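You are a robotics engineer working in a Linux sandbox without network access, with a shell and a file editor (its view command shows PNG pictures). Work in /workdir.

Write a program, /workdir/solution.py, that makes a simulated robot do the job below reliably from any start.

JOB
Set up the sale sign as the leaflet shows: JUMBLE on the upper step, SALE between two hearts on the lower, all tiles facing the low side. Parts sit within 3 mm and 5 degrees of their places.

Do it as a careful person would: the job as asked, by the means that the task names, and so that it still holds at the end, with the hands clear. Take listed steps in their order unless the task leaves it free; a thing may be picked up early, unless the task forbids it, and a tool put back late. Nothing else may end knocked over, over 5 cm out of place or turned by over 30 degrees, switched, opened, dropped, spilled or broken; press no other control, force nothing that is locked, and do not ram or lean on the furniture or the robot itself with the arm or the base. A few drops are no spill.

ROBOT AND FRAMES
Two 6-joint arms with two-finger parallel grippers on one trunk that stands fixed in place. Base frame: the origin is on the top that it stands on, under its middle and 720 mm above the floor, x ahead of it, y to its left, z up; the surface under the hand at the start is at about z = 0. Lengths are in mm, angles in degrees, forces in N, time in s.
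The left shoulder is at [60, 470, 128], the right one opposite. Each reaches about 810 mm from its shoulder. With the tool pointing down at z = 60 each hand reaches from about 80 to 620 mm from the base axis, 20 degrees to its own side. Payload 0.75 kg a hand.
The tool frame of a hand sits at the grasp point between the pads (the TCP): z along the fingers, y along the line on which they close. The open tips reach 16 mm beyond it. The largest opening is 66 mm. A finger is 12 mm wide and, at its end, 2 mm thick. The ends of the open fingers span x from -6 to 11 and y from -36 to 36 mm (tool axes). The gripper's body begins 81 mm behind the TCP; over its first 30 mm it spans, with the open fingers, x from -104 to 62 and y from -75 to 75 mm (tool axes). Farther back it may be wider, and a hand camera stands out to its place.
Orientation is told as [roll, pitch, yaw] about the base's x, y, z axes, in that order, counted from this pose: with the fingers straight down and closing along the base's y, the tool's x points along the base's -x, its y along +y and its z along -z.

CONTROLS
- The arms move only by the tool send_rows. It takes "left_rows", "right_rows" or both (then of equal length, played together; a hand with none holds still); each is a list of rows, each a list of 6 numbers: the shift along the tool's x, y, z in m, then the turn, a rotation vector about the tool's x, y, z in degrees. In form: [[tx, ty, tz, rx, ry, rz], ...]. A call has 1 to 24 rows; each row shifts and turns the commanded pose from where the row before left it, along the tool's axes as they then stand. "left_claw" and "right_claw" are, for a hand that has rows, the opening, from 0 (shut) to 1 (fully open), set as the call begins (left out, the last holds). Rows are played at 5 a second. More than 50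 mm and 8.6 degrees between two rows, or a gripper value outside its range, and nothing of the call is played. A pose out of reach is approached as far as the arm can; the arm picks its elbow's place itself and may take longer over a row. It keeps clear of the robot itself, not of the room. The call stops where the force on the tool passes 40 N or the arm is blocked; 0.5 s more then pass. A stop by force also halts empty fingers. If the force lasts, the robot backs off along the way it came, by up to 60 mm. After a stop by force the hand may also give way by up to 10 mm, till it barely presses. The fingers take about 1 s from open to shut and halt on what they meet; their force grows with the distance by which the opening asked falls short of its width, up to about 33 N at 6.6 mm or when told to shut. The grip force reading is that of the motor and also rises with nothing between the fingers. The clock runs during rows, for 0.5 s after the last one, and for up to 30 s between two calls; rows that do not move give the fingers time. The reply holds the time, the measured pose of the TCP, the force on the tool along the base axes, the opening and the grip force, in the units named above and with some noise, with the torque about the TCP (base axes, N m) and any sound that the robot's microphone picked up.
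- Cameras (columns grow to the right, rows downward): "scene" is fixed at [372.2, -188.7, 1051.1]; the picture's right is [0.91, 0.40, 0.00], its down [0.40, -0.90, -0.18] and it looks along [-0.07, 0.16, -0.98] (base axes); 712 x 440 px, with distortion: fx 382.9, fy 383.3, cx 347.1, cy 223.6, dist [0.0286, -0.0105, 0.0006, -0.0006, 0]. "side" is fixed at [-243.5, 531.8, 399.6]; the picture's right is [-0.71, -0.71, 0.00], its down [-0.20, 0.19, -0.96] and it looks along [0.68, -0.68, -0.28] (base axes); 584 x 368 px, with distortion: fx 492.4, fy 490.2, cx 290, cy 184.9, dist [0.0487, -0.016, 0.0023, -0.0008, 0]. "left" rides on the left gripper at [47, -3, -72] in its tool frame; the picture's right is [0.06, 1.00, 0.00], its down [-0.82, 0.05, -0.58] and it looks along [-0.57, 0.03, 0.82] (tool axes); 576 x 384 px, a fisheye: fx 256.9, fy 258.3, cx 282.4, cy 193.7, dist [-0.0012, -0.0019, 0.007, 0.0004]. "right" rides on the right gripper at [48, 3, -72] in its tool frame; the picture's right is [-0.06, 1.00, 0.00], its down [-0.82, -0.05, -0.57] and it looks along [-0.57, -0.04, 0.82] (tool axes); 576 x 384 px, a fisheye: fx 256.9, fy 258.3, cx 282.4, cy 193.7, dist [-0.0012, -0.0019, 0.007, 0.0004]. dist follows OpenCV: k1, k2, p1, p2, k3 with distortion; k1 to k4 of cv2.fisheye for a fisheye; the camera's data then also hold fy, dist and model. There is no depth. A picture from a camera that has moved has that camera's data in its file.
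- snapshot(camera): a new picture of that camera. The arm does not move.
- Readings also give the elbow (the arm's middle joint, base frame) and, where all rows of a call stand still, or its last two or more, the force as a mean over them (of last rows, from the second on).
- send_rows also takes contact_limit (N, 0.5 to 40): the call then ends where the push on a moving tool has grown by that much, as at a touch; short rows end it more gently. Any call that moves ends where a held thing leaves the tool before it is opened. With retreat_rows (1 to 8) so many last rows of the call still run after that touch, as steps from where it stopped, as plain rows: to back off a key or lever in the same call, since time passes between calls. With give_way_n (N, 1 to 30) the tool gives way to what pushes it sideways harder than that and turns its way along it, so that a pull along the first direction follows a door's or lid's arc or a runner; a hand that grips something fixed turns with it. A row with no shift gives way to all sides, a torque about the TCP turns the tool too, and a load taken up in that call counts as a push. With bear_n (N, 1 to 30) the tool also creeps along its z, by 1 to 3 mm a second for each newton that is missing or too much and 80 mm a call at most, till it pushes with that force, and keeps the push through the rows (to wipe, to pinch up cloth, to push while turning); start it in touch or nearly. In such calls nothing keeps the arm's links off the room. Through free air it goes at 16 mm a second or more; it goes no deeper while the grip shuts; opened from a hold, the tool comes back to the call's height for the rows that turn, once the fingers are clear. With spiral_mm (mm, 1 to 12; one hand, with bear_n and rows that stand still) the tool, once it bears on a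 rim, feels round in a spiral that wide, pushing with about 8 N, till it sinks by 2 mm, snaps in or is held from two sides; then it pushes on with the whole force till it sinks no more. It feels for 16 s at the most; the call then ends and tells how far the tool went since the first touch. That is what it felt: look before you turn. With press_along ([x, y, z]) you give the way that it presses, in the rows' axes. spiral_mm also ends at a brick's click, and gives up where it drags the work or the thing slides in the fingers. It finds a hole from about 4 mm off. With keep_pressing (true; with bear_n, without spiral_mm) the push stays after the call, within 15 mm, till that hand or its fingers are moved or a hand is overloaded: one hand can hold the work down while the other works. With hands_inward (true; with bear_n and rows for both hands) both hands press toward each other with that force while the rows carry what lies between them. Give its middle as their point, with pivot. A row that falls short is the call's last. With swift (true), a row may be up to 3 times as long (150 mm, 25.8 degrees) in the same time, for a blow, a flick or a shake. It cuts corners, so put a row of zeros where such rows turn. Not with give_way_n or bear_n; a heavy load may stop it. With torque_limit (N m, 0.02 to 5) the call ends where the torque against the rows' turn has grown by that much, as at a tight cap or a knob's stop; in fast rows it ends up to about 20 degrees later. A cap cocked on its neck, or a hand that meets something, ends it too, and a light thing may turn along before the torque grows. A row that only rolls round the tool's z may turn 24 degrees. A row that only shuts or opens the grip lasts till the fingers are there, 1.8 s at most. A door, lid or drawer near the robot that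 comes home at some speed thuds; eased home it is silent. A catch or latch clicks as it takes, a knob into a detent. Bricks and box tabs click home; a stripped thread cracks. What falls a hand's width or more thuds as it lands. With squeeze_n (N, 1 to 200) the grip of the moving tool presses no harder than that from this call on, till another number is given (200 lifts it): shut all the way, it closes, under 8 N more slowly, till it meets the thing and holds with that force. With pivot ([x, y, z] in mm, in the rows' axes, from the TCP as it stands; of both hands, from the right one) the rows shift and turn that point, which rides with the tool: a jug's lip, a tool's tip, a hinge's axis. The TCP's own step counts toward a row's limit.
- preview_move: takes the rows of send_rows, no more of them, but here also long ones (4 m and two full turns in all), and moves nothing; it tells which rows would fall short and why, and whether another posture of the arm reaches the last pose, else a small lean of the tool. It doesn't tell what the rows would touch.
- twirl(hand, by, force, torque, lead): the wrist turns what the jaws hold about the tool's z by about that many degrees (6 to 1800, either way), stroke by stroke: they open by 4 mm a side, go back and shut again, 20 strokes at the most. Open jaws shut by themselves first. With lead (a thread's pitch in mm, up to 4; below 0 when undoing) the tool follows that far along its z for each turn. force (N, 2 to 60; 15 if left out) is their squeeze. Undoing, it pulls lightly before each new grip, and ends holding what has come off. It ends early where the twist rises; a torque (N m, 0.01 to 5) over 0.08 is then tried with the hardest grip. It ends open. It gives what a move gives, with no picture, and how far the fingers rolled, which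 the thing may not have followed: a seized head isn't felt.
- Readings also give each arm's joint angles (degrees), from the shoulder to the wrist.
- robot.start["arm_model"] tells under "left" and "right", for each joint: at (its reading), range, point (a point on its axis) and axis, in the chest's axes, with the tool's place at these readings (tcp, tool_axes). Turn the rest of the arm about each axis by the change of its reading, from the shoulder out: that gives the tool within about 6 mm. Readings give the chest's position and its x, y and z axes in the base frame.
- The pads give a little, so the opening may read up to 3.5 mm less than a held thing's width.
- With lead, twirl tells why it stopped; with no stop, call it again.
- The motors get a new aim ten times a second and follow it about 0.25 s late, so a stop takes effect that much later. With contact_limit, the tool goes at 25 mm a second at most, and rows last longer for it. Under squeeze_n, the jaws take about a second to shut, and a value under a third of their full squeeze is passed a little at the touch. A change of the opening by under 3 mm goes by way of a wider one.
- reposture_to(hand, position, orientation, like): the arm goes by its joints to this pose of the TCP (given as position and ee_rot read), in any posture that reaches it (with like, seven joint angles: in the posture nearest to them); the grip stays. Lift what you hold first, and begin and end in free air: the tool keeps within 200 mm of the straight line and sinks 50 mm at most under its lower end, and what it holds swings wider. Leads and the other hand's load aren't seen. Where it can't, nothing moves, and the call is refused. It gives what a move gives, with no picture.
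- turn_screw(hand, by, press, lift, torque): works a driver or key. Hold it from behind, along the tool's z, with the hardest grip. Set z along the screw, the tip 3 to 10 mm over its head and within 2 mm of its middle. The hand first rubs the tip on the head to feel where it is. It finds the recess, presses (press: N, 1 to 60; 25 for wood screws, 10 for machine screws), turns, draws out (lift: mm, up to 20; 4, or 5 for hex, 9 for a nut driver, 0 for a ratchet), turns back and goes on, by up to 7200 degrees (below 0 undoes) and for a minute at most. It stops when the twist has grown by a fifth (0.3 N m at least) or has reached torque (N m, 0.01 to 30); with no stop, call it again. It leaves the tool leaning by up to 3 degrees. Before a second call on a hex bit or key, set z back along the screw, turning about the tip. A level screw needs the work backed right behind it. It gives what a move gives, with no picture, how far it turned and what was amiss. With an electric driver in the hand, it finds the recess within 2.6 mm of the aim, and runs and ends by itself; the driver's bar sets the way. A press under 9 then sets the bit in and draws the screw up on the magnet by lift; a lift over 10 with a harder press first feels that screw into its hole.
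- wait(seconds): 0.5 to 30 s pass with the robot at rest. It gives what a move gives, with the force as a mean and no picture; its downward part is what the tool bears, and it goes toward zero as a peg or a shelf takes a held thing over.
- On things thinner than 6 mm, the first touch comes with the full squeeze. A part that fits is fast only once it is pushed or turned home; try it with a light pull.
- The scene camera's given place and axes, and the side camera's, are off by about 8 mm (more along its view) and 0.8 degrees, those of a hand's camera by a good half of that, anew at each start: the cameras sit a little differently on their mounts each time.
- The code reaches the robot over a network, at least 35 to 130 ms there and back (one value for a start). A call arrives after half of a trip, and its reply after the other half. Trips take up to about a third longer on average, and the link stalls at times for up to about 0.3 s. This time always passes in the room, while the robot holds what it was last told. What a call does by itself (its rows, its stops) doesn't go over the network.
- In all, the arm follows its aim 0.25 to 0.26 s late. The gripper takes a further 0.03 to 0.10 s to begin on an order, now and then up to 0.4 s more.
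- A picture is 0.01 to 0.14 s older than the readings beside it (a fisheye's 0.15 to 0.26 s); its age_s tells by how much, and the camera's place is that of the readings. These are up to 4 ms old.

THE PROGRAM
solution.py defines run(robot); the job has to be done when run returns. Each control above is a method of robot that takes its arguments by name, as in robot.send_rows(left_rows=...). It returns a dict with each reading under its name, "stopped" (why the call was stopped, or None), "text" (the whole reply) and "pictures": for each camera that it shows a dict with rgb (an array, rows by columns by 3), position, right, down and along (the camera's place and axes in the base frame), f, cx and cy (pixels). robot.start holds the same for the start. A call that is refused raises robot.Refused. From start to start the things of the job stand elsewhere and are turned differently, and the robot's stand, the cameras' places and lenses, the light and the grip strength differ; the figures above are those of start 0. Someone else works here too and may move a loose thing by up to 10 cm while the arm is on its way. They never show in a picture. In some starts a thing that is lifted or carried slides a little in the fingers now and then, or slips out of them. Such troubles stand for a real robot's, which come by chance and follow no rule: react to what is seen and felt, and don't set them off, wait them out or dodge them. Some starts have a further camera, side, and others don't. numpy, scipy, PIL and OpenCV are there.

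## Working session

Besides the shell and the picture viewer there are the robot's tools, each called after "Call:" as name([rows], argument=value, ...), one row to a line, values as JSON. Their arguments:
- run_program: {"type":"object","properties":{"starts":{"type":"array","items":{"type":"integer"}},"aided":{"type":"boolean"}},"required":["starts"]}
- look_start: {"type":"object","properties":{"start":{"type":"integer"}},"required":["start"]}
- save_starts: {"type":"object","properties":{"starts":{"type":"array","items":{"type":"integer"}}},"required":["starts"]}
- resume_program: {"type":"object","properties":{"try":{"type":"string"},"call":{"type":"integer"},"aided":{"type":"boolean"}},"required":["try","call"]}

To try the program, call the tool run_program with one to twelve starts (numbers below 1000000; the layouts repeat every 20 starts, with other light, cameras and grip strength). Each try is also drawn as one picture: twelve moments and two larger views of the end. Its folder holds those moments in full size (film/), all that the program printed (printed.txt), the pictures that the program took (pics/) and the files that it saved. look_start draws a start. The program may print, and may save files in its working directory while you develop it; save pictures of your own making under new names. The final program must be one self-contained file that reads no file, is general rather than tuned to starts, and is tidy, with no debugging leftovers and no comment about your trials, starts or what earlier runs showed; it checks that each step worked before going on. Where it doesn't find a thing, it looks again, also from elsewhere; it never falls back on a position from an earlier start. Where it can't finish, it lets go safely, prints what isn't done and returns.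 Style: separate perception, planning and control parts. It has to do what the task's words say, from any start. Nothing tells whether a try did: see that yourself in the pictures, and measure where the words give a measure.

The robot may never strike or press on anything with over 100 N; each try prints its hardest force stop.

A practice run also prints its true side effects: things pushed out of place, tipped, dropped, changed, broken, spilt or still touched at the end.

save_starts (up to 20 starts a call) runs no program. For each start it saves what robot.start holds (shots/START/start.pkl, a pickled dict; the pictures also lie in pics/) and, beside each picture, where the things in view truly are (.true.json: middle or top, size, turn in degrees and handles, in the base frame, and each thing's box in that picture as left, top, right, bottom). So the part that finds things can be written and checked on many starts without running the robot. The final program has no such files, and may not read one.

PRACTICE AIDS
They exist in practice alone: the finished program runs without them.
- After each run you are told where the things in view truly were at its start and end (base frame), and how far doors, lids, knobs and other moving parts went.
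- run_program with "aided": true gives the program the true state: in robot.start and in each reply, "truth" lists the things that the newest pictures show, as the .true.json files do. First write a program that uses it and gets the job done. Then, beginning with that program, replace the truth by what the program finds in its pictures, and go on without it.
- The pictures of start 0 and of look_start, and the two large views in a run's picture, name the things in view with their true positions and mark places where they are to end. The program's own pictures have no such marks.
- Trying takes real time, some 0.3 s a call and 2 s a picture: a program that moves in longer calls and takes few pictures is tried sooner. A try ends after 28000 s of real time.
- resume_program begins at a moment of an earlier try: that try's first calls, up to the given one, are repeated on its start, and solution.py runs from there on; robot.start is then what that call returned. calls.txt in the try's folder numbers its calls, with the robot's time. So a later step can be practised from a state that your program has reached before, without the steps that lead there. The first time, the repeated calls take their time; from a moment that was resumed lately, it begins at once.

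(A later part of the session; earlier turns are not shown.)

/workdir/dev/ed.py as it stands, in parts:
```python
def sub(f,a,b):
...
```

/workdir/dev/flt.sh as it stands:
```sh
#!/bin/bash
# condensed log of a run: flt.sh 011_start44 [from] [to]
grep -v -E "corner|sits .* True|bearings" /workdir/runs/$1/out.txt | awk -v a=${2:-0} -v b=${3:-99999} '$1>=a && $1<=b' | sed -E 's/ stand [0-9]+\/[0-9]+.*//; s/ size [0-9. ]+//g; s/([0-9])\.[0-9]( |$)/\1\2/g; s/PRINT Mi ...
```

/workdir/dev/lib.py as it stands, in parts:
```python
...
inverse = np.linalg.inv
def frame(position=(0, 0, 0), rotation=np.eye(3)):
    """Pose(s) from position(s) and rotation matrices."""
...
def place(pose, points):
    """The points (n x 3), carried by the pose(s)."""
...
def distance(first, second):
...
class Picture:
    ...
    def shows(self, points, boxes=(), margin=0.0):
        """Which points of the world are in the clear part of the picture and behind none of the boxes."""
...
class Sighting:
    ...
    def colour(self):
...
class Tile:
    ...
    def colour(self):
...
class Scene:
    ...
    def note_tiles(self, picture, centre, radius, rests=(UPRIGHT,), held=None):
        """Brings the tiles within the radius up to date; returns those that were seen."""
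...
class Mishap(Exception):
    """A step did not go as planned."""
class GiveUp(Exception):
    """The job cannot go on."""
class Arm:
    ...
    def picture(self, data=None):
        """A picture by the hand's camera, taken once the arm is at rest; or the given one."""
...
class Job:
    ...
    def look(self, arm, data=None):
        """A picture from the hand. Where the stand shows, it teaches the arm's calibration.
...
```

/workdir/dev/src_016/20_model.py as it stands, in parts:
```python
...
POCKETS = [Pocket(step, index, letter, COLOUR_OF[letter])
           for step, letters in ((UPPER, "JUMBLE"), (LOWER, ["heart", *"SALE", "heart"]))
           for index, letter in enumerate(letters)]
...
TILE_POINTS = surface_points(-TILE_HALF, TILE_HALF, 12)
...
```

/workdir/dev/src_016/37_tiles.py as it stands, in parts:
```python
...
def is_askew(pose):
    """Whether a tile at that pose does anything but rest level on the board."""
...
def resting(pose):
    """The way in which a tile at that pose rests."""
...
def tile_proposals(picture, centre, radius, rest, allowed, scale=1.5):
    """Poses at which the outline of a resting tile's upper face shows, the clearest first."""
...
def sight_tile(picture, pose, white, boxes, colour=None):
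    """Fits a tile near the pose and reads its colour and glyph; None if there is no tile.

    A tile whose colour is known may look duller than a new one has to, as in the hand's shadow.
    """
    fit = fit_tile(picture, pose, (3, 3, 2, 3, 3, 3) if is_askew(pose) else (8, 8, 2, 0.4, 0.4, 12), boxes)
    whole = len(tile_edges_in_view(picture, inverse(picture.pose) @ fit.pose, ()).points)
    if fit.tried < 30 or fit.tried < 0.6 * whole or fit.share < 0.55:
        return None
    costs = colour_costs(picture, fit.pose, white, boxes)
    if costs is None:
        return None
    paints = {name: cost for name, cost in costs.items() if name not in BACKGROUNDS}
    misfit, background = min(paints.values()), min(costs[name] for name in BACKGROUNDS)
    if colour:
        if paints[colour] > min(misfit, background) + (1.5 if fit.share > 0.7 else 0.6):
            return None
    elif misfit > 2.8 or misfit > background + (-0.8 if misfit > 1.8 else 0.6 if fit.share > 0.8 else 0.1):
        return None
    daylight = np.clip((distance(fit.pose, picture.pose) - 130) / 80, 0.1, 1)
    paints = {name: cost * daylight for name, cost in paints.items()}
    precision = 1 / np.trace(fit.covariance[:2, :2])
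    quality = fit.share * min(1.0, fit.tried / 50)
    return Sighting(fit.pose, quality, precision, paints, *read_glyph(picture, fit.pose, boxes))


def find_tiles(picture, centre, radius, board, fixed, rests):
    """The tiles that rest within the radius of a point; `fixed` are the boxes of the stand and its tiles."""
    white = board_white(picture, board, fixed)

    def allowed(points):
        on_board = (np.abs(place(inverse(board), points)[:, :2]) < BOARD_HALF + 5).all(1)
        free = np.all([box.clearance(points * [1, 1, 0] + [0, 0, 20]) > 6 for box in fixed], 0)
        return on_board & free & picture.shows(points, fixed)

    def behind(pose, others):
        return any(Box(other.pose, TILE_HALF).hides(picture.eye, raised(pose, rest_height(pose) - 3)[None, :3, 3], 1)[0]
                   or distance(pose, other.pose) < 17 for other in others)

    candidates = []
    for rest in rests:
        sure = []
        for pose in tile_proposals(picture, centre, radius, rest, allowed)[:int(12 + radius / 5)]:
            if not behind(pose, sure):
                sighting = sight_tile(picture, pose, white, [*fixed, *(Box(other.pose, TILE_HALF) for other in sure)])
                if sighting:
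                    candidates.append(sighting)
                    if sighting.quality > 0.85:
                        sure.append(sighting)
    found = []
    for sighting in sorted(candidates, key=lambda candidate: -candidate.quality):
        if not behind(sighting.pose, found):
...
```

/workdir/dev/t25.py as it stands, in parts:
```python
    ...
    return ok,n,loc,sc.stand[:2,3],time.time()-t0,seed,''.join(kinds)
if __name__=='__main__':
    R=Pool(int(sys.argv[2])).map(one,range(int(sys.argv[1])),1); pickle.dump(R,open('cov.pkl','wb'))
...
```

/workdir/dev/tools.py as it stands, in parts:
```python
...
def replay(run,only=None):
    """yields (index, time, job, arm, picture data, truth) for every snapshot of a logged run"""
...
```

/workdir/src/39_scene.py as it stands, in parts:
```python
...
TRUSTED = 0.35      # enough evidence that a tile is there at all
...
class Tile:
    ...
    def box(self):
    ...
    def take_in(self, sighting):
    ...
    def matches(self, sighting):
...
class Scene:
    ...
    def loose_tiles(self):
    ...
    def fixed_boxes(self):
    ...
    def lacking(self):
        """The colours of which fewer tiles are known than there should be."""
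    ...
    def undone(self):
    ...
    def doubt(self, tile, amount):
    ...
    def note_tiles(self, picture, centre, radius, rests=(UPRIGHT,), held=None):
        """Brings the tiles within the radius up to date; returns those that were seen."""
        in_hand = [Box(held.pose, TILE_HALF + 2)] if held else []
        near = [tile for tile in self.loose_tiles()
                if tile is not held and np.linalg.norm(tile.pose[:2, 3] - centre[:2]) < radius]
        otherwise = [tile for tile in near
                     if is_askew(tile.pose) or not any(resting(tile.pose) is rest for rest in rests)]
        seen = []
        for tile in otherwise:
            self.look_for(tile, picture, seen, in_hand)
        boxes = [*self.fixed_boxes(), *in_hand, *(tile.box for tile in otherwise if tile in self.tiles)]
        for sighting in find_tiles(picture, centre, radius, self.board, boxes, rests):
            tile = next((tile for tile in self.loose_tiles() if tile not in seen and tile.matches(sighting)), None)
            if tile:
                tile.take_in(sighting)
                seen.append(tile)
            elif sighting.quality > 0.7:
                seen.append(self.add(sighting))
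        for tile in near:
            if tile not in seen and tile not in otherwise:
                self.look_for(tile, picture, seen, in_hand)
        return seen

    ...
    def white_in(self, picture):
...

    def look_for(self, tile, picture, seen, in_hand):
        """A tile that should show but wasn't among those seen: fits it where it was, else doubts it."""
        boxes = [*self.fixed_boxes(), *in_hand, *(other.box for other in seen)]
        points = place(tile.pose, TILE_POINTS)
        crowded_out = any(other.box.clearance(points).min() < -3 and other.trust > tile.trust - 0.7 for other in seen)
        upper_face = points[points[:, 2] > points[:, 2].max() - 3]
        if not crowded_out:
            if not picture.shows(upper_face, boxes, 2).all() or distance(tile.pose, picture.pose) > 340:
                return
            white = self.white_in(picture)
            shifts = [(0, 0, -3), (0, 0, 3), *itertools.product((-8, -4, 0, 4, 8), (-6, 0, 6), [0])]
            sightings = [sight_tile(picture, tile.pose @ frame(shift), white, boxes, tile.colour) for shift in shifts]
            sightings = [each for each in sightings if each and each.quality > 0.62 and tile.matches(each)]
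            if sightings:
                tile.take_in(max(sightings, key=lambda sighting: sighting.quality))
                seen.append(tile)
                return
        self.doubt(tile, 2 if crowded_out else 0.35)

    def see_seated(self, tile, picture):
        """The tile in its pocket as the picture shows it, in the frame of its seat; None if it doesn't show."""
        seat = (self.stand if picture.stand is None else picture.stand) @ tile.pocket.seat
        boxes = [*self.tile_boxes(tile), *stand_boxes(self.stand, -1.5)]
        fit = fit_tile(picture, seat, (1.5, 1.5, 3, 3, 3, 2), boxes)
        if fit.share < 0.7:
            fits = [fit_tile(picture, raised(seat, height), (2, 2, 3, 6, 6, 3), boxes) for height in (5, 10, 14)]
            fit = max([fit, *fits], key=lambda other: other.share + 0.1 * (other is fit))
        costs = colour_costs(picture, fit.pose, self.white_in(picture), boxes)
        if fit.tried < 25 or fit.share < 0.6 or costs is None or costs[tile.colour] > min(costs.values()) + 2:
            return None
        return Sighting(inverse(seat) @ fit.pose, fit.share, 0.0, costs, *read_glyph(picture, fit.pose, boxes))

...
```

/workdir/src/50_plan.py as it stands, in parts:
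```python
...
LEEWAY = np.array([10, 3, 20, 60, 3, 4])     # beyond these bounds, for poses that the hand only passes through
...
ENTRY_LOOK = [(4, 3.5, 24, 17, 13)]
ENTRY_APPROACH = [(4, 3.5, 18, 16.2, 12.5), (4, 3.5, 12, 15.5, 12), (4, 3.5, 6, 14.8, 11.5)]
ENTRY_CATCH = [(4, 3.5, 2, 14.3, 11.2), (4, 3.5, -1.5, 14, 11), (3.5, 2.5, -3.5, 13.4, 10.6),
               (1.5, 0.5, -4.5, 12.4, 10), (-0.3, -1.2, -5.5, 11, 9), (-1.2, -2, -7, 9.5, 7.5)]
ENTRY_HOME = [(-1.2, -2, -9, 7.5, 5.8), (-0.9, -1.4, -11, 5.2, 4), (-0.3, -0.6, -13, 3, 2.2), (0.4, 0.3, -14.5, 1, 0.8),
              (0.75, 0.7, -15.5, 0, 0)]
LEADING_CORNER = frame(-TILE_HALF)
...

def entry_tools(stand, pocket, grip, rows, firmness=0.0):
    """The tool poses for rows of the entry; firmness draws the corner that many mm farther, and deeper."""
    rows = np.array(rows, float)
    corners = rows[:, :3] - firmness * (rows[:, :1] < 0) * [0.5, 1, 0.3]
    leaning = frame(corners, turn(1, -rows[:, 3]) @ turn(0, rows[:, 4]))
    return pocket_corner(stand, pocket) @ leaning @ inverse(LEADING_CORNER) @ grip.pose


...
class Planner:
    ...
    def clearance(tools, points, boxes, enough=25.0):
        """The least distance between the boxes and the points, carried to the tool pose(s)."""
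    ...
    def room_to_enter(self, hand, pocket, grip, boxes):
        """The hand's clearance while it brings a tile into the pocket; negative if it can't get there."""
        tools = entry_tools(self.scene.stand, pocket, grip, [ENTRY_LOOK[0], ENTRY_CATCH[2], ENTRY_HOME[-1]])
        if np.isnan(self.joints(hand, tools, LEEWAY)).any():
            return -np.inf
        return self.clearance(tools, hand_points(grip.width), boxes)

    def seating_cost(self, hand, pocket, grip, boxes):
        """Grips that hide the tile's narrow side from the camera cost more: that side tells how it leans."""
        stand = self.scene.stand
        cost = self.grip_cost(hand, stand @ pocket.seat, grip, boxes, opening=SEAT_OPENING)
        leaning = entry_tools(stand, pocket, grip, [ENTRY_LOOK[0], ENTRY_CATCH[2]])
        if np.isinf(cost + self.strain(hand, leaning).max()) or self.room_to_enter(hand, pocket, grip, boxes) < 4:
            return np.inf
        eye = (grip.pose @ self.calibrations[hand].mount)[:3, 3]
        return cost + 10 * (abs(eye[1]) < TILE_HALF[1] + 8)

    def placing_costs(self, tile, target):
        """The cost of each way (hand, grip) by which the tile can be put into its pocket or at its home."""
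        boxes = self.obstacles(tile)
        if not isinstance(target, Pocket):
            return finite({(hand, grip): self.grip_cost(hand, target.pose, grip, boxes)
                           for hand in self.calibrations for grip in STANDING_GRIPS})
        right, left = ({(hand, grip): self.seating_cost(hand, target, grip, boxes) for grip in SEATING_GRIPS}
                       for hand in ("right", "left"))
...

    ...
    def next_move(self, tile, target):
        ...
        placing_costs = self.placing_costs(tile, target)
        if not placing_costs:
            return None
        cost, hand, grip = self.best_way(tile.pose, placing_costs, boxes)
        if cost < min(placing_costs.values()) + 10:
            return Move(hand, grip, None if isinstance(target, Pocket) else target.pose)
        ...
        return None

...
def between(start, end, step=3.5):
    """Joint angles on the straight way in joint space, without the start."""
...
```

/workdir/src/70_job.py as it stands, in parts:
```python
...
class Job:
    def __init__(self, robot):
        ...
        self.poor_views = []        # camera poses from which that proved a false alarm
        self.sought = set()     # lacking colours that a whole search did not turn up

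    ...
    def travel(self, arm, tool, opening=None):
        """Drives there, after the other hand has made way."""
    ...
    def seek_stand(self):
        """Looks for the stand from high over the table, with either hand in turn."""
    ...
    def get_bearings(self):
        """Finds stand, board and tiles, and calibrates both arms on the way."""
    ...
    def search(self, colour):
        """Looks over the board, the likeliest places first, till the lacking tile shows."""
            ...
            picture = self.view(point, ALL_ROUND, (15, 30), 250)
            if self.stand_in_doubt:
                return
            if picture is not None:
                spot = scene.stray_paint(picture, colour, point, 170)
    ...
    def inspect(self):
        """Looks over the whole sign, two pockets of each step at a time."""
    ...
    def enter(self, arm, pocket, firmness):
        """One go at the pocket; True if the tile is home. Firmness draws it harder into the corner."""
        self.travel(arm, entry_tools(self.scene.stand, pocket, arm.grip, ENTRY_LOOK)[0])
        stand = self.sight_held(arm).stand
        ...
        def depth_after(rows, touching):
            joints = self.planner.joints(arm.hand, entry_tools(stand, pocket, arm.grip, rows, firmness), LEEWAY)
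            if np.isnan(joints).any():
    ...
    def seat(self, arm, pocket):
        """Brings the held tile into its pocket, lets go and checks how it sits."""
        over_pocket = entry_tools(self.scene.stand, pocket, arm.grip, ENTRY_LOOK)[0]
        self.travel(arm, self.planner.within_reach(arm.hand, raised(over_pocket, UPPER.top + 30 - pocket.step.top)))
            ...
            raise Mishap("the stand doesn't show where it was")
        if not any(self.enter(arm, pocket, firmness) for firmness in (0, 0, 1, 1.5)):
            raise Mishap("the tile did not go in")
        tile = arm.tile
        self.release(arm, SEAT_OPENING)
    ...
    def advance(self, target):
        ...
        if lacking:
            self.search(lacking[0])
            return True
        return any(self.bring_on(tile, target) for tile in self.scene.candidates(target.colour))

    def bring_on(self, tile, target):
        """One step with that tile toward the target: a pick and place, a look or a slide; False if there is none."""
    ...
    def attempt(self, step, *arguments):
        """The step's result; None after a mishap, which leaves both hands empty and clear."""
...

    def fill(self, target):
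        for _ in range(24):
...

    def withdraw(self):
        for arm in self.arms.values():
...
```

```bash
cd /workdir && PYTHONPATH=dev python - <<'E'
from ed import *
# 1: a fallen tile is fitted also where a corner of it is hidden
between('src/39_scene.py','    def look_for(self, tile, picture, seen, in_hand):','    def see_seated','''    def look_for(self, tile, picture, seen, in_hand):
        """A tile that wasn't among those seen: fits it where it was, else doubts it if it should have shown."""
        boxes = [*self.fixed_boxes(), *in_hand, *(other.box for other in seen)]
        points = place(tile.pose, TILE_POINTS)
        if any(other.box.clearance(points).min() < -3 and other.trust > tile.trust - 0.7 for other in seen):
            self.doubt(tile, 2)
            return
        shown = picture.shows(points[points[:, 2] > points[:, 2].max() - 3], boxes, 2)
        if shown.mean() < (0.6 if tile.fallen else 1) or distance(tile.pose, picture.pose) > 340:
            return
        white = self.white_in(picture)
        shifts = [(0, 0, -3), (0, 0, 3), *itertools.product((-8, -4, 0, 4, 8), (-6, 0, 6), [0])]
        sightings = [sight_tile(picture, tile.pose @ frame(shift), white, boxes, tile.colour) for shift in shifts]
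        sightings = [each for each in sightings if each and each.quality > 0.62 and tile.matches(each)]
        if sightings:
            tile.take_in(max(sightings, key=lambda sighting: sighting.quality))
            seen.append(tile)
        elif shown.all():
            self.doubt(tile, 0.35)

''')
sub('src/37_tiles.py','if fit.tried < 30 or fit.tried < 0.6 * whole or fit.share < 0.55:','if fit.tried < 30 or fit.tried < (0.5 if colour else 0.6) * whole or fit.share < 0.55:')
# 2
sub('src/39_scene.py','if fit.tried < 25 or fit.share < 0.6 or costs','if fit.tried < 25 or fit.share < 0.72 or costs')
sub('src/39_scene.py','        if fit.share < 0.7:\n','        if fit.share < 0.72:\n')
# 3
sub('src/37_tiles.py','def find_tiles(picture, centre, radius, board, fixed, rests):\n    """The tiles that rest within the radius of a point; `fixed` are the boxes of the stand and its tiles."""',
'def find_tiles(picture, centre, radius, board, fixed, rests, expected=()):\n    """The tiles that rest within the radius of a point.\n\n    `fixed` are the boxes of the stand and its tiles; the `expected` poses are tried first.\n    """')
sub('src/37_tiles.py','''        for pose in tile_proposals(picture, centre, radius, rest, allowed)[:int(12 + radius / 5)]:
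''','''        proposals = tile_proposals(picture, centre, radius, rest, allowed)[:int(12 + radius / 5)]
        for pose in [*(pose for pose in expected if resting(pose) is rest), *proposals]:
''')
sub('src/39_scene.py','''        for sighting in find_tiles(picture, centre, radius, self.board, boxes, rests):
''','''        expected = [tile.pose for tile in near if tile not in otherwise and tile.trust >= TRUSTED]
        for sighting in find_tiles(picture, centre, radius, self.board, boxes, rests, expected):
''')
# 4
sub('src/50_plan.py','''    def placing_costs(self, tile, target):
''','''    def is_covered(self, pocket, tile):
        """Whether another tile has come to lie in that one's way into the pocket."""
        strays = [other.box for other in self.scene.loose_tiles() if other is not tile and is_askew(other.pose)]
        way = entry_poses(self.scene.stand, pocket, [*ENTRY_APPROACH, *ENTRY_CATCH, *ENTRY_HOME])
        return self.clearance(way, TILE_POINTS, strays) < 3

    def placing_costs(self, tile, target):
''')
sub('src/50_plan.py','''        right, left = ({(hand, grip): self.seating_cost''','''        if self.is_covered(target, tile):
            return {}
        right, left = ({(hand, grip): self.seating_cost''')
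sub('src/50_plan.py','''def entry_tools(stand, pocket, grip, rows, firmness=0.0):
    """The tool poses for rows of the entry; firmness draws the corner that many mm farther, and deeper."""''','''def entry_poses(stand, pocket, rows, firmness=0.0):
    """The tile's poses for rows of the entry; firmness draws the corner that many mm farther, and deeper."""''')
sub('src/50_plan.py','@ leaning @ inverse(LEADING_CORNER) @ grip.pose\n','@ leaning @ inverse(LEADING_CORNER)\n')
sub('src/50_plan.py','tools = entry_tools(self.scene.stand, pocket, grip, [ENTRY_LOOK[0], ENTRY_CATCH[2], ENTRY_HOME[-1]])','tools = entry_poses(self.scene.stand, pocket, [ENTRY_LOOK[0], ENTRY_CATCH[2], ENTRY_HOME[-1]]) @ grip.pose')
sub('src/50_plan.py','leaning = entry_tools(stand, pocket, grip, [ENTRY_LOOK[0], ENTRY_CATCH[2]])','leaning = entry_poses(stand, pocket, [ENTRY_LOOK[0], ENTRY_CATCH[2]]) @ grip.pose')
sub('src/70_job.py','self.travel(arm, entry_tools(self.scene.stand, pocket, arm.grip, ENTRY_LOOK)[0])','self.travel(arm, entry_poses(self.scene.stand, pocket, ENTRY_LOOK)[0] @ arm.grip.pose)')
sub('src/70_job.py','entry_tools(stand, pocket, arm.grip, rows, firmness), LEEWAY)','entry_poses(stand, pocket, rows, firmness) @ arm.grip.pose, LEEWAY)')
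sub('src/70_job.py','over_pocket = entry_tools(self.scene.stand, pocket, arm.grip, ENTRY_LOOK)[0]','over_pocket = entry_poses(self.scene.stand, pocket, ENTRY_LOOK)[0] @ arm.grip.pose')
sub('src/50_plan.py','''        if not placing_costs:
            return None
''','''        if not placing_costs and tile.upright and not is_askew(tile.pose):
            return None
''')
sub('src/50_plan.py','if cost < min(placing_costs.values()) + 10:','if cost < min(placing_costs.values(), default=0) + 10:')
# 5: look over the sign after a failed entry, and always go back to the first open step
sub('src/70_job.py','''        self.sought = set()     # lacking''','''        self.sign_in_doubt = False      # since a tile that did not go in may have met or moved another
        self.sought = set()     # lacking''')
sub('src/70_job.py','''        if not any(self.enter(arm, pocket, firmness) for firmness in (0, 0, 1, 1.5)):
            raise Mishap("the tile did not go in")
''','''        self.sign_in_doubt = True
        if not any(self.enter(arm, pocket, firmness) for firmness in (0, 0, 1, 1.5)):
            raise Mishap("the tile did not go in")
        self.sign_in_doubt = False
''')
sub('src/70_job.py','''        if self.stand_in_doubt:
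            self.seek_stand()
        for along in (96, 0, -96):''','''        self.sign_in_doubt = False
        if self.stand_in_doubt:
            self.seek_stand()
        for along in (96, 0, -96):''')
sub('src/70_job.py','''            self.search(lacking[0])
            return True
''','''            self.search(lacking[0])
            return True
        if self.sign_in_doubt:
            return self.inspect()
''')
between('src/70_job.py','    def fill(self, target):','    def withdraw','''    def fill_up(self):
        """Works on the first target that is still open, till each is done or no longer gets on."""
        steps_left = dict.fromkeys((*POCKETS, *self.scene.homes), 24)
        while targets := [target for target in self.scene.undone() if steps_left[target]]:
            stuck = self.attempt(self.advance, targets[0]) is False
            steps_left[targets[0]] = 0 if stuck else steps_left[targets[0]] - 1

    def set_up_sign(self):
        self.get_bearings()
        for _ in range(4):
            self.sought.clear()
            self.fill_up()
            if self.attempt(self.inspect) and not self.scene.undone():
                return
        raise GiveUp("the tries are used up")

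''')
E
./build.sh dev; grep -rn entry_tools src dev/faults.py dev/devrun.py; python dev/unused.py; python --version; sed -n 1,32p src/20_model.py; cat dev/faults.py
```

```text
Python 3.13.15
# ======================================================================================
# The things and the arms
# ======================================================================================

BOARD_TOP = 12.0
BOARD_HALF = np.array([190.0, 380.0])

# A tile's axes: x from its face to its back, y to the reader's left, z to its top.
TILE_HALF = np.array([9.0, 21.0, 30.0])

# The stand's axes: x from the low side to the high side, y to the reader's left, z = 0 on the table.
STAND_HALF = np.array([47.3, 154.0])
RISER_X = 7.9
POCKET_PITCH = 48.0
POCKET_HALF_WIDTH = 21.7
POCKET_DEPTH = 14.0


@dataclass(frozen=True)
class Step:
    name: str
    pocket_x: float
    pocket_half_thickness: float
    top: float
    from_x: float
    to_x: float


UPPER = Step("upper", 27.5, 10.2, 90.0, RISER_X, STAND_HALF[0])
LOWER = Step("lower", -28.6, 9.75, 39.9, -STAND_HALF[0], RISER_X)


"""dev only: makes the program's own mishaps (drops, wrong beliefs) to exercise its recovery"""
from tools import *
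import lib
CFG=json.load(open('/workdir/dev/faults.json'))
def install(log,fmt,RB):
    rng=np.random.default_rng(int(np.asarray(RB.start['pictures']['left']['rgb'],np.int64).sum())+CFG.get('seed',0))
    RB.limit=CFG['limit']; S=dict(due=None,takes=0,last=-9,stand=rng.integers(*CFG['stand_at']) if rng.random()<CFG['stand'] else -1,drops=0)
    take=Job.take
    def take2(j,arm,tile,grip):
        S['takes']+=1; S['due']=None
        r=take(j,arm,tile,grip)
        if not tile.fallen and S['takes']-S['last']>1 and S['takes']>CFG.get('from',0) and S['drops']<CFG.get('drops',9) and rng.random()<CFG['drop']:
            S['last']=S['takes']
            if rng.random()<CFG.get('aimed',0):
                for _ in range(300):
                    spot=place(j.scene.stand,np.array([[rng.uniform(55,125) if rng.random()<.65 else rng.uniform(-45,15),rng.uniform(-100,170),rng.uniform(110,175)]]))[0]
                    tool=tool_pose(spot,rng.uniform(-180,180),rng.uniform(-35,35)); pts=np.vstack([hand_points(66),place(inverse(arm.grip.pose),TILE_POINTS)])
                    if j.planner.strain(arm.hand,tool)<5 and j.planner.clearance(tool,pts,j.planner.obstacles(tile))>12:
                        j.travel(arm,tool); S['drops']+=1; log('FAULT drop',tile.colour,'at',fmt(arm.held_pose[:3,3])); arm.set_opening(arm.grip.width+12); arm.rest(); j.rise(arm,25); arm.set_opening(0)
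                        raise Mishap('(injected) it left the tool')
            S['due']=rng.integers(0,4)
        return r
    Job.take=take2
    follow=Arm.follow
    def follow2(a,path,opening=None,touching=False):
        if a.tile and S['due'] is not None and not touching and len(path)>2:
            S['due']-=1
            if S['due']<0:
                S['due']=None; S['drops']+=1; k=rng.integers(1,len(path)-1)
                follow(a,path[:k]); log('FAULT drop',a.tile.colour,'at',fmt(a.held_pose[:3,3])); follow(a,path[k:k+1],a.grip.width+8); a.set_opening(a.grip.width+8); a.set_opening(0)
                raise Mishap('(injected) it left the tool')
        return follow(a,path,opening,touching)
    Arm.follow=follow2
    adv=Job.advance
    def adv2(j,target):
        sc=j.scene; c=sc.candidates(target.colour)
        if S['takes']==S['stand']:
            S['stand']=-1
            for _ in range(200):
                a=rng.uniform(0,2*np.pi); d=rng.uniform(30,100); new=frame((d*np.cos(a),d*np.sin(a),0))@sc.stand@frame(rotation=turn(2,rng.uniform(-15,15)))
                if all(b.clearance(place(t.pose,TILE_POINTS)).min()>10 for b in stand_boxes(new) for t in sc.loose_tiles()):
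                    log('FAULT stand believed at',fmt(new[:2,3]),'not',fmt(sc.stand[:2,3])); sc.move_stand(new); break
        elif c and not c[0].fallen and S['takes']-S['last']>1 and rng.random()<CFG['move']:
            t=c[0] if rng.random()<.7 else sc.loose_tiles()[rng.integers(len(sc.loose_tiles()))]; S['last']=S['takes']
            for _ in range(200):
                a=rng.uniform(0,2*np.pi); d=rng.uniform(15,100); new=frame((d*np.cos(a),d*np.sin(a),0))@t.pose@frame(rotation=turn(2,rng.uniform(-40,40)))
                if j.planner.clearance(new,TILE_POINTS,[b for b in j.planner.obstacles(t)])>8:
                    log('FAULT',t.colour,'believed at',fmt(new[:2,3]),'not',fmt(t.pose[:2,3])); t.pose=new; break
        return adv(j,target)
    Job.advance=adv2
```

```bash
cd /workdir/dev && nproc && cat > t33.py <<'E'
# old (no expected poses) against new note_tiles, on logged pictures
from tools import *
import lib, copy, multiprocessing as mp
ft=lib.find_tiles
def one(run):
    out=[]; n=0
    for k,tt,j,arm,d,tr in replay(run):
        if arm.tile or not j.surveyed or not j.scene.homes: continue
        p=j.look(arm,d); sc=j.scene
        near=[t for t in sc.loose_tiles() if distance(t.pose,p.pose)<200]
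        if not near: continue
        t0=min(near,key=lambda t:distance(t.pose,arm.tool)); i=sc.tiles.index(t0); res=[]
        for mode in (0,1):
            s=copy.deepcopy(sc); lib.find_tiles=ft if mode else (lambda *a: ft(*a[:6])); t=s.tiles[i]
            seen=s.note_tiles(p,t.pose[:3,3],110,t.rests); res.append((t in seen,t.pose,len(s.tiles)))
        n+=1
        T=[np.array(x['centre']) for x in tr or [] if x['name'].startswith(t0.colour.replace('white','heart'))]
        err=[min([np.linalg.norm((x-r[1][:3,3])[:2]) for x in T] or [99]) for r in res]
        if res[0][0]!=res[1][0] or distance(res[0][1],res[1][1])>1.5 or res[0][2]!=res[1][2]:
            out.append(f'{run} {tt:.0f} {t0.colour} seen {res[0][0]} {res[1][0]} err {err[0]:.1f} {err[1]:.1f} tiles {len(sc.tiles)} {res[0][2]} {res[1][2]}')
    return n,out
if __name__=='__main__':
    with mp.Pool(4) as P:
        for n,out in P.imap(one,sys.argv[1:]): print(n); [print('  ',o) for o in out]
E
OMP_NUM_THREADS=1 timeout 560 python t33.py 012_start100 012_start101 012_start102 012_start117 012_start119 017_start170 017_start175 016_start161
```

```text
2
23
   012_start100 572 purple seen True True err 6.3 7.0 tiles 14 14 14
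   012_start100 666 brown seen False True err 4.7 4.7 tiles 14 14 14
22
   012_start101 653 brown seen False True err 9.6 9.6 tiles 14 14 14
21
   012_start102 193 green seen True True err 2.3 2.7 tiles 14 14 14
22
   012_start117 640 brown seen False True err 29.9 29.9 tiles 14 14 14
24
   012_start119 664 brown seen False True err 26.1 26.1 tiles 14 14 14
74
   017_start170 170 brown seen False True err 10.4 10.7 tiles 13 14 14
   017_start170 181 brown seen False True err 10.4 11.1 tiles 13 14 14
   017_start170 609 white seen True True err 7.2 3.2 tiles 15 15 15
79
   017_start175 1298 brown seen False True err 1.8 1.8 tiles 14 14 14
46
   016_start161 177 blue seen False True err 16.8 16.7 tiles 13 13 13
   016_start161 1001 brown seen False True err 14.3 13.9 tiles 14 14 14
   016_start161 1155 brown seen False True err 14.3 14.2 tiles 14 14 14
```

```bash
cd /workdir && sed -i 's/if rng.random()<.65 else/if rng.random()<CFG.get("behind",.65) else/' dev/faults.py && echo '{"limit":2000,"drop":0.3,"move":0.1,"stand":0.0,"stand_at":[2,12],"drops":4,"aimed":0.75}' > dev/faults.json
```

```text
(no output)
```

Call:
run_program(starts=[170,175], aided=true)

```text
start 170: the program ran to its end; ended at 1069 s after 699 calls; force stops 0; side effects: none; picture: runs/018_start170/film.png
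truly, at the start (base frame, mm): red letter tile middle [525.0, 108.0, 42.0], turned -99.0 degrees; orange letter tile middle [395.0, -415.0, 42.0], turned -88.0 degrees; yellow letter tile middle [361.0, -348.0, 42.0], turned 53.0 degrees; green letter tile middle [480.0, 195.0, 42.0], turned -86.0 degrees; blue letter tile middle [251.0, -339.0, 42.0], turned -31.0 degrees; purple letter tile middle [270.0, 108.0, 42.0], turned -106.0 degrees; heart tile middle [311.0, 208.0, 42.0], turned -174.0 degrees; teal letter tile middle [355.0, 108.0, 42.0], turned -78.0 degrees; pink letter tile middle [472.0, -429.0, 42.0], turned -126.0 degrees; blue letter tile middle [512.0, -349.0, 42.0], turned -64.0 degrees; purple letter tile middle [440.0, 108.0, 42.0], turned -72.0 degrees; heart tile middle [394.0, 213.0, 42.0], turned -146.0 degrees; stepped sign stand middle [367.0, -110.0, 51.0], turned -90.0 degrees; cream job board middle [395.0, -110.0, 6.0], turned -90.0 degrees; brown letter tile middle [440.0, -328.0, 42.0], turned -78.0 degrees; grey letter tile middle [310.0, -415.0, 42.0], turned -91.0 degrees
truly, at the end (base frame, mm): red letter tile middle [395.0, 10.0, 106.0], turned -90.0 degrees; orange letter tile middle [395.0, -38.0, 106.0], turned -90.0 degrees; yellow letter tile middle [395.0, -86.0, 106.0], turned -90.0 degrees; green letter tile middle [395.0, -134.0, 106.0], turned -90.0 degrees; blue letter tile middle [395.0, -182.0, 106.0], turned -90.0 degrees; purple letter tile middle [339.0, -182.0, 56.0], turned -90.0 degrees; heart tile middle [339.0, 10.0, 56.0], turned -90.0 degrees; teal letter tile middle [339.0, -38.0, 56.0], turned -90.0 degrees; pink letter tile middle [339.0, -86.0, 56.0], turned -90.0 degrees; blue letter tile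 middle [339.0, -134.0, 56.0], turned -90.0 degrees; purple letter tile middle [395.0, -230.0, 106.0], turned -90.0 degrees; heart tile middle [339.0, -230.0, 56.0], turned -90.0 degrees; grey letter tile middle [310.0, -415.0, 42.0], turned -91.0 degrees; brown letter tile middle [440.0, -328.0, 42.0], turned -78.0 degrees; stepped sign stand middle [367.0, -110.0, 51.0], turned -90.0 degrees; cream job board middle [395.0, -110.0, 6.0], turned -90.0 degrees
Mishap: (injected) it left the tool
Mishap: the red tile doesn't show where it was
Mishap: the red tile doesn't show where it was
Mishap: the green tile doesn't show where it was
Mishap: (injected) it left the tool
Mishap: the pink tile doesn't show where it was
Mishap: (injected) it left the tool
Mishap: the white tile doesn't show where it was
The sign is set up.

start 175: the program ran to its end; ended at 736 s after 496 calls; force stops 0; side effects: none; picture: runs/018_start175/film.png
truly, at the start (base frame, mm): red letter tile middle [525.0, 108.0, 42.0], turned -99.0 degrees; orange letter tile middle [395.0, -415.0, 42.0], turned -88.0 degrees; yellow letter tile middle [355.0, -328.0, 42.0], turned -95.0 degrees; green letter tile middle [480.0, 195.0, 42.0], turned -86.0 degrees; blue letter tile middle [266.0, -346.0, 42.0], turned -100.0 degrees; purple letter tile middle [270.0, 108.0, 42.0], turned -106.0 degrees; heart tile middle [310.0, 195.0, 42.0], turned -108.0 degrees; teal letter tile middle [340.0, 98.0, 42.0], turned 41.0 degrees; pink letter tile middle [470.0, -412.0, 42.0], turned -2.0 degrees; blue letter tile middle [525.0, -328.0, 42.0], turned -100.0 degrees; purple letter tile middle [440.0, 108.0, 42.0], turned -72.0 degrees; heart tile middle [395.0, 195.0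, 42.0], turned -91.0 degrees; stepped sign stand middle [367.0, -110.0, 51.0], turned -90.0 degrees; cream job board middle [395.0, -110.0, 6.0], turned -90.0 degrees; brown letter tile middle [440.0, -328.0, 42.0], turned -78.0 degrees; grey letter tile middle [310.0, -415.0, 42.0], turned -91.0 degrees
truly, at the end (base frame, mm): red letter tile middle [395.0, 10.0, 106.0], turned -90.0 degrees; orange letter tile middle [395.0, -38.0, 106.0], turned -90.0 degrees; yellow letter tile middle [395.0, -86.0, 106.0], turned -90.0 degrees; green letter tile middle [395.0, -134.0, 106.0], turned -90.0 degrees; blue letter tile middle [395.0, -182.0, 106.0], turned -90.0 degrees; purple letter tile middle [339.0, -182.0, 56.0], turned -90.0 degrees; heart tile middle [339.0, -230.0, 56.0], turned -90.0 degrees; teal letter tile middle [339.0, -38.0, 56.0], turned -90.0 degrees; pink letter tile middle [339.0, -86.0, 56.0], turned -90.0 degrees; blue letter tile middle [339.0, -134.0, 56.0], turned -90.0 degrees; purple letter tile middle [395.0, -230.0, 106.0], turned -90.0 degrees; heart tile middle [339.0, 10.0, 56.0], turned -90.0 degrees; grey letter tile middle [310.0, -415.0, 42.0], turned -91.0 degrees; brown letter tile middle [440.0, -328.0, 42.0], turned -78.0 degrees; stepped sign stand middle [367.0, -110.0, 51.0], turned -90.0 degrees; cream job board middle [395.0, -110.0, 6.0], turned -90.0 degrees
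Mishap: the orange tile doesn't show where it was
Mishap: (injected) it left the tool
The sign is set up.
```

```bash
cd /workdir && dev/flt.sh 018_start170 | grep -v take | grep -v set_down | head -60; echo '{"limit":2000,"drop":0.3,"move":0.05,"stand":0.0,"stand_at":[2,12],"drops":4,"aimed":0.9,"behind":0.1}' > dev/faults.json
```

```text
   93 FAULT drop red at 454 -3 146
   97 : (injected) it left the tool
   99 search red [455.76  -2.72 170.37]
  113   add red 527 5 33 up -0 -1 0 q1.00 face 1 top 1
  113   stray red 2 spot 537 16 9 truth 523 12 33
  113   lacking []
  120 study red 3 3 trust 0 527 4 34
  124 study red 5 5 trust 1 527 4 33
  128 study red 7 7 trust 1 527 4 34
  128 drag left red 527 4 34 by -12 -48 z 28 -49 -81
  145   add red 521 1 22 up -1 -0 0 q1.00 face 2 top 2
  145 : the red tile doesn't show where it was
  148 study red 2 2 trust 0 521 1 22
      x2
  168 : the red tile doesn't show where it was
  171 drag right red 521 0 21 by -33 -125 z 21 36 -90
  195   dragged to 491 -120 21 truth 492 -113 21
  364 FAULT green believed at 508 193 not 489 190
  374 : the green tile doesn't show where it was
  376 search green [508.59 193.27  43.14]
  398   add green 490 188 42 up 0 -0 1 q1.00 face 2 top 2
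  398   stray green 4 spot 506 177 9 truth 480 195 42
  398   lacking []
  468 study blue 2 4 trust 0 241 -338 42
  504 study purple 1 3 trust 1 447 103 42
  573   add white 343 106 43 up 0 -0 1 q0.80 face 0 top 0
  573 study white 2 4 trust 0 321 207 42
  686 FAULT drop teal at 341 -49 158
  691 : (injected) it left the tool
  693 search teal [343.84 -48.95 184.03]
  720   add teal 243 -110 21 up -1 0 0 q1.00 face 8 top 8
  720   stray teal 4 spot 236 -100 9 truth 244 -112 21
  720   lacking []
  791 FAULT pink believed at 462 -452 not 459 -436
  800   add pink 459 -434 40 up 0 -0 1 q0.83 face 0 top 0
  800 : the pink tile doesn't show where it was
  808 study pink 2 0 trust 0 457 -435 40
  814 study pink 4 2 trust 0 459 -435 42
  928 FAULT drop white at 473 37 108
  933 : (injected) it left the tool
  935 search white [472.44  37.47 135.83]
  937   add white 602 28 43 up -0 0 -0 q1.00 face 1 top 0
  937   stray white 1 spot 589 28 41 truth 339 10 56.0| 489 89 21
  937   add white 496 82 20 up 1 0 0 q0.86 face 1 top 0
  937   lacking []
  937 study white 3 0 trust 0 601 28 44
      x2
  952 : the white tile doesn't show where it was
 1006 study white 5 2 trust 0 257 6 41
 1065 PRINT The sign is set up.
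```

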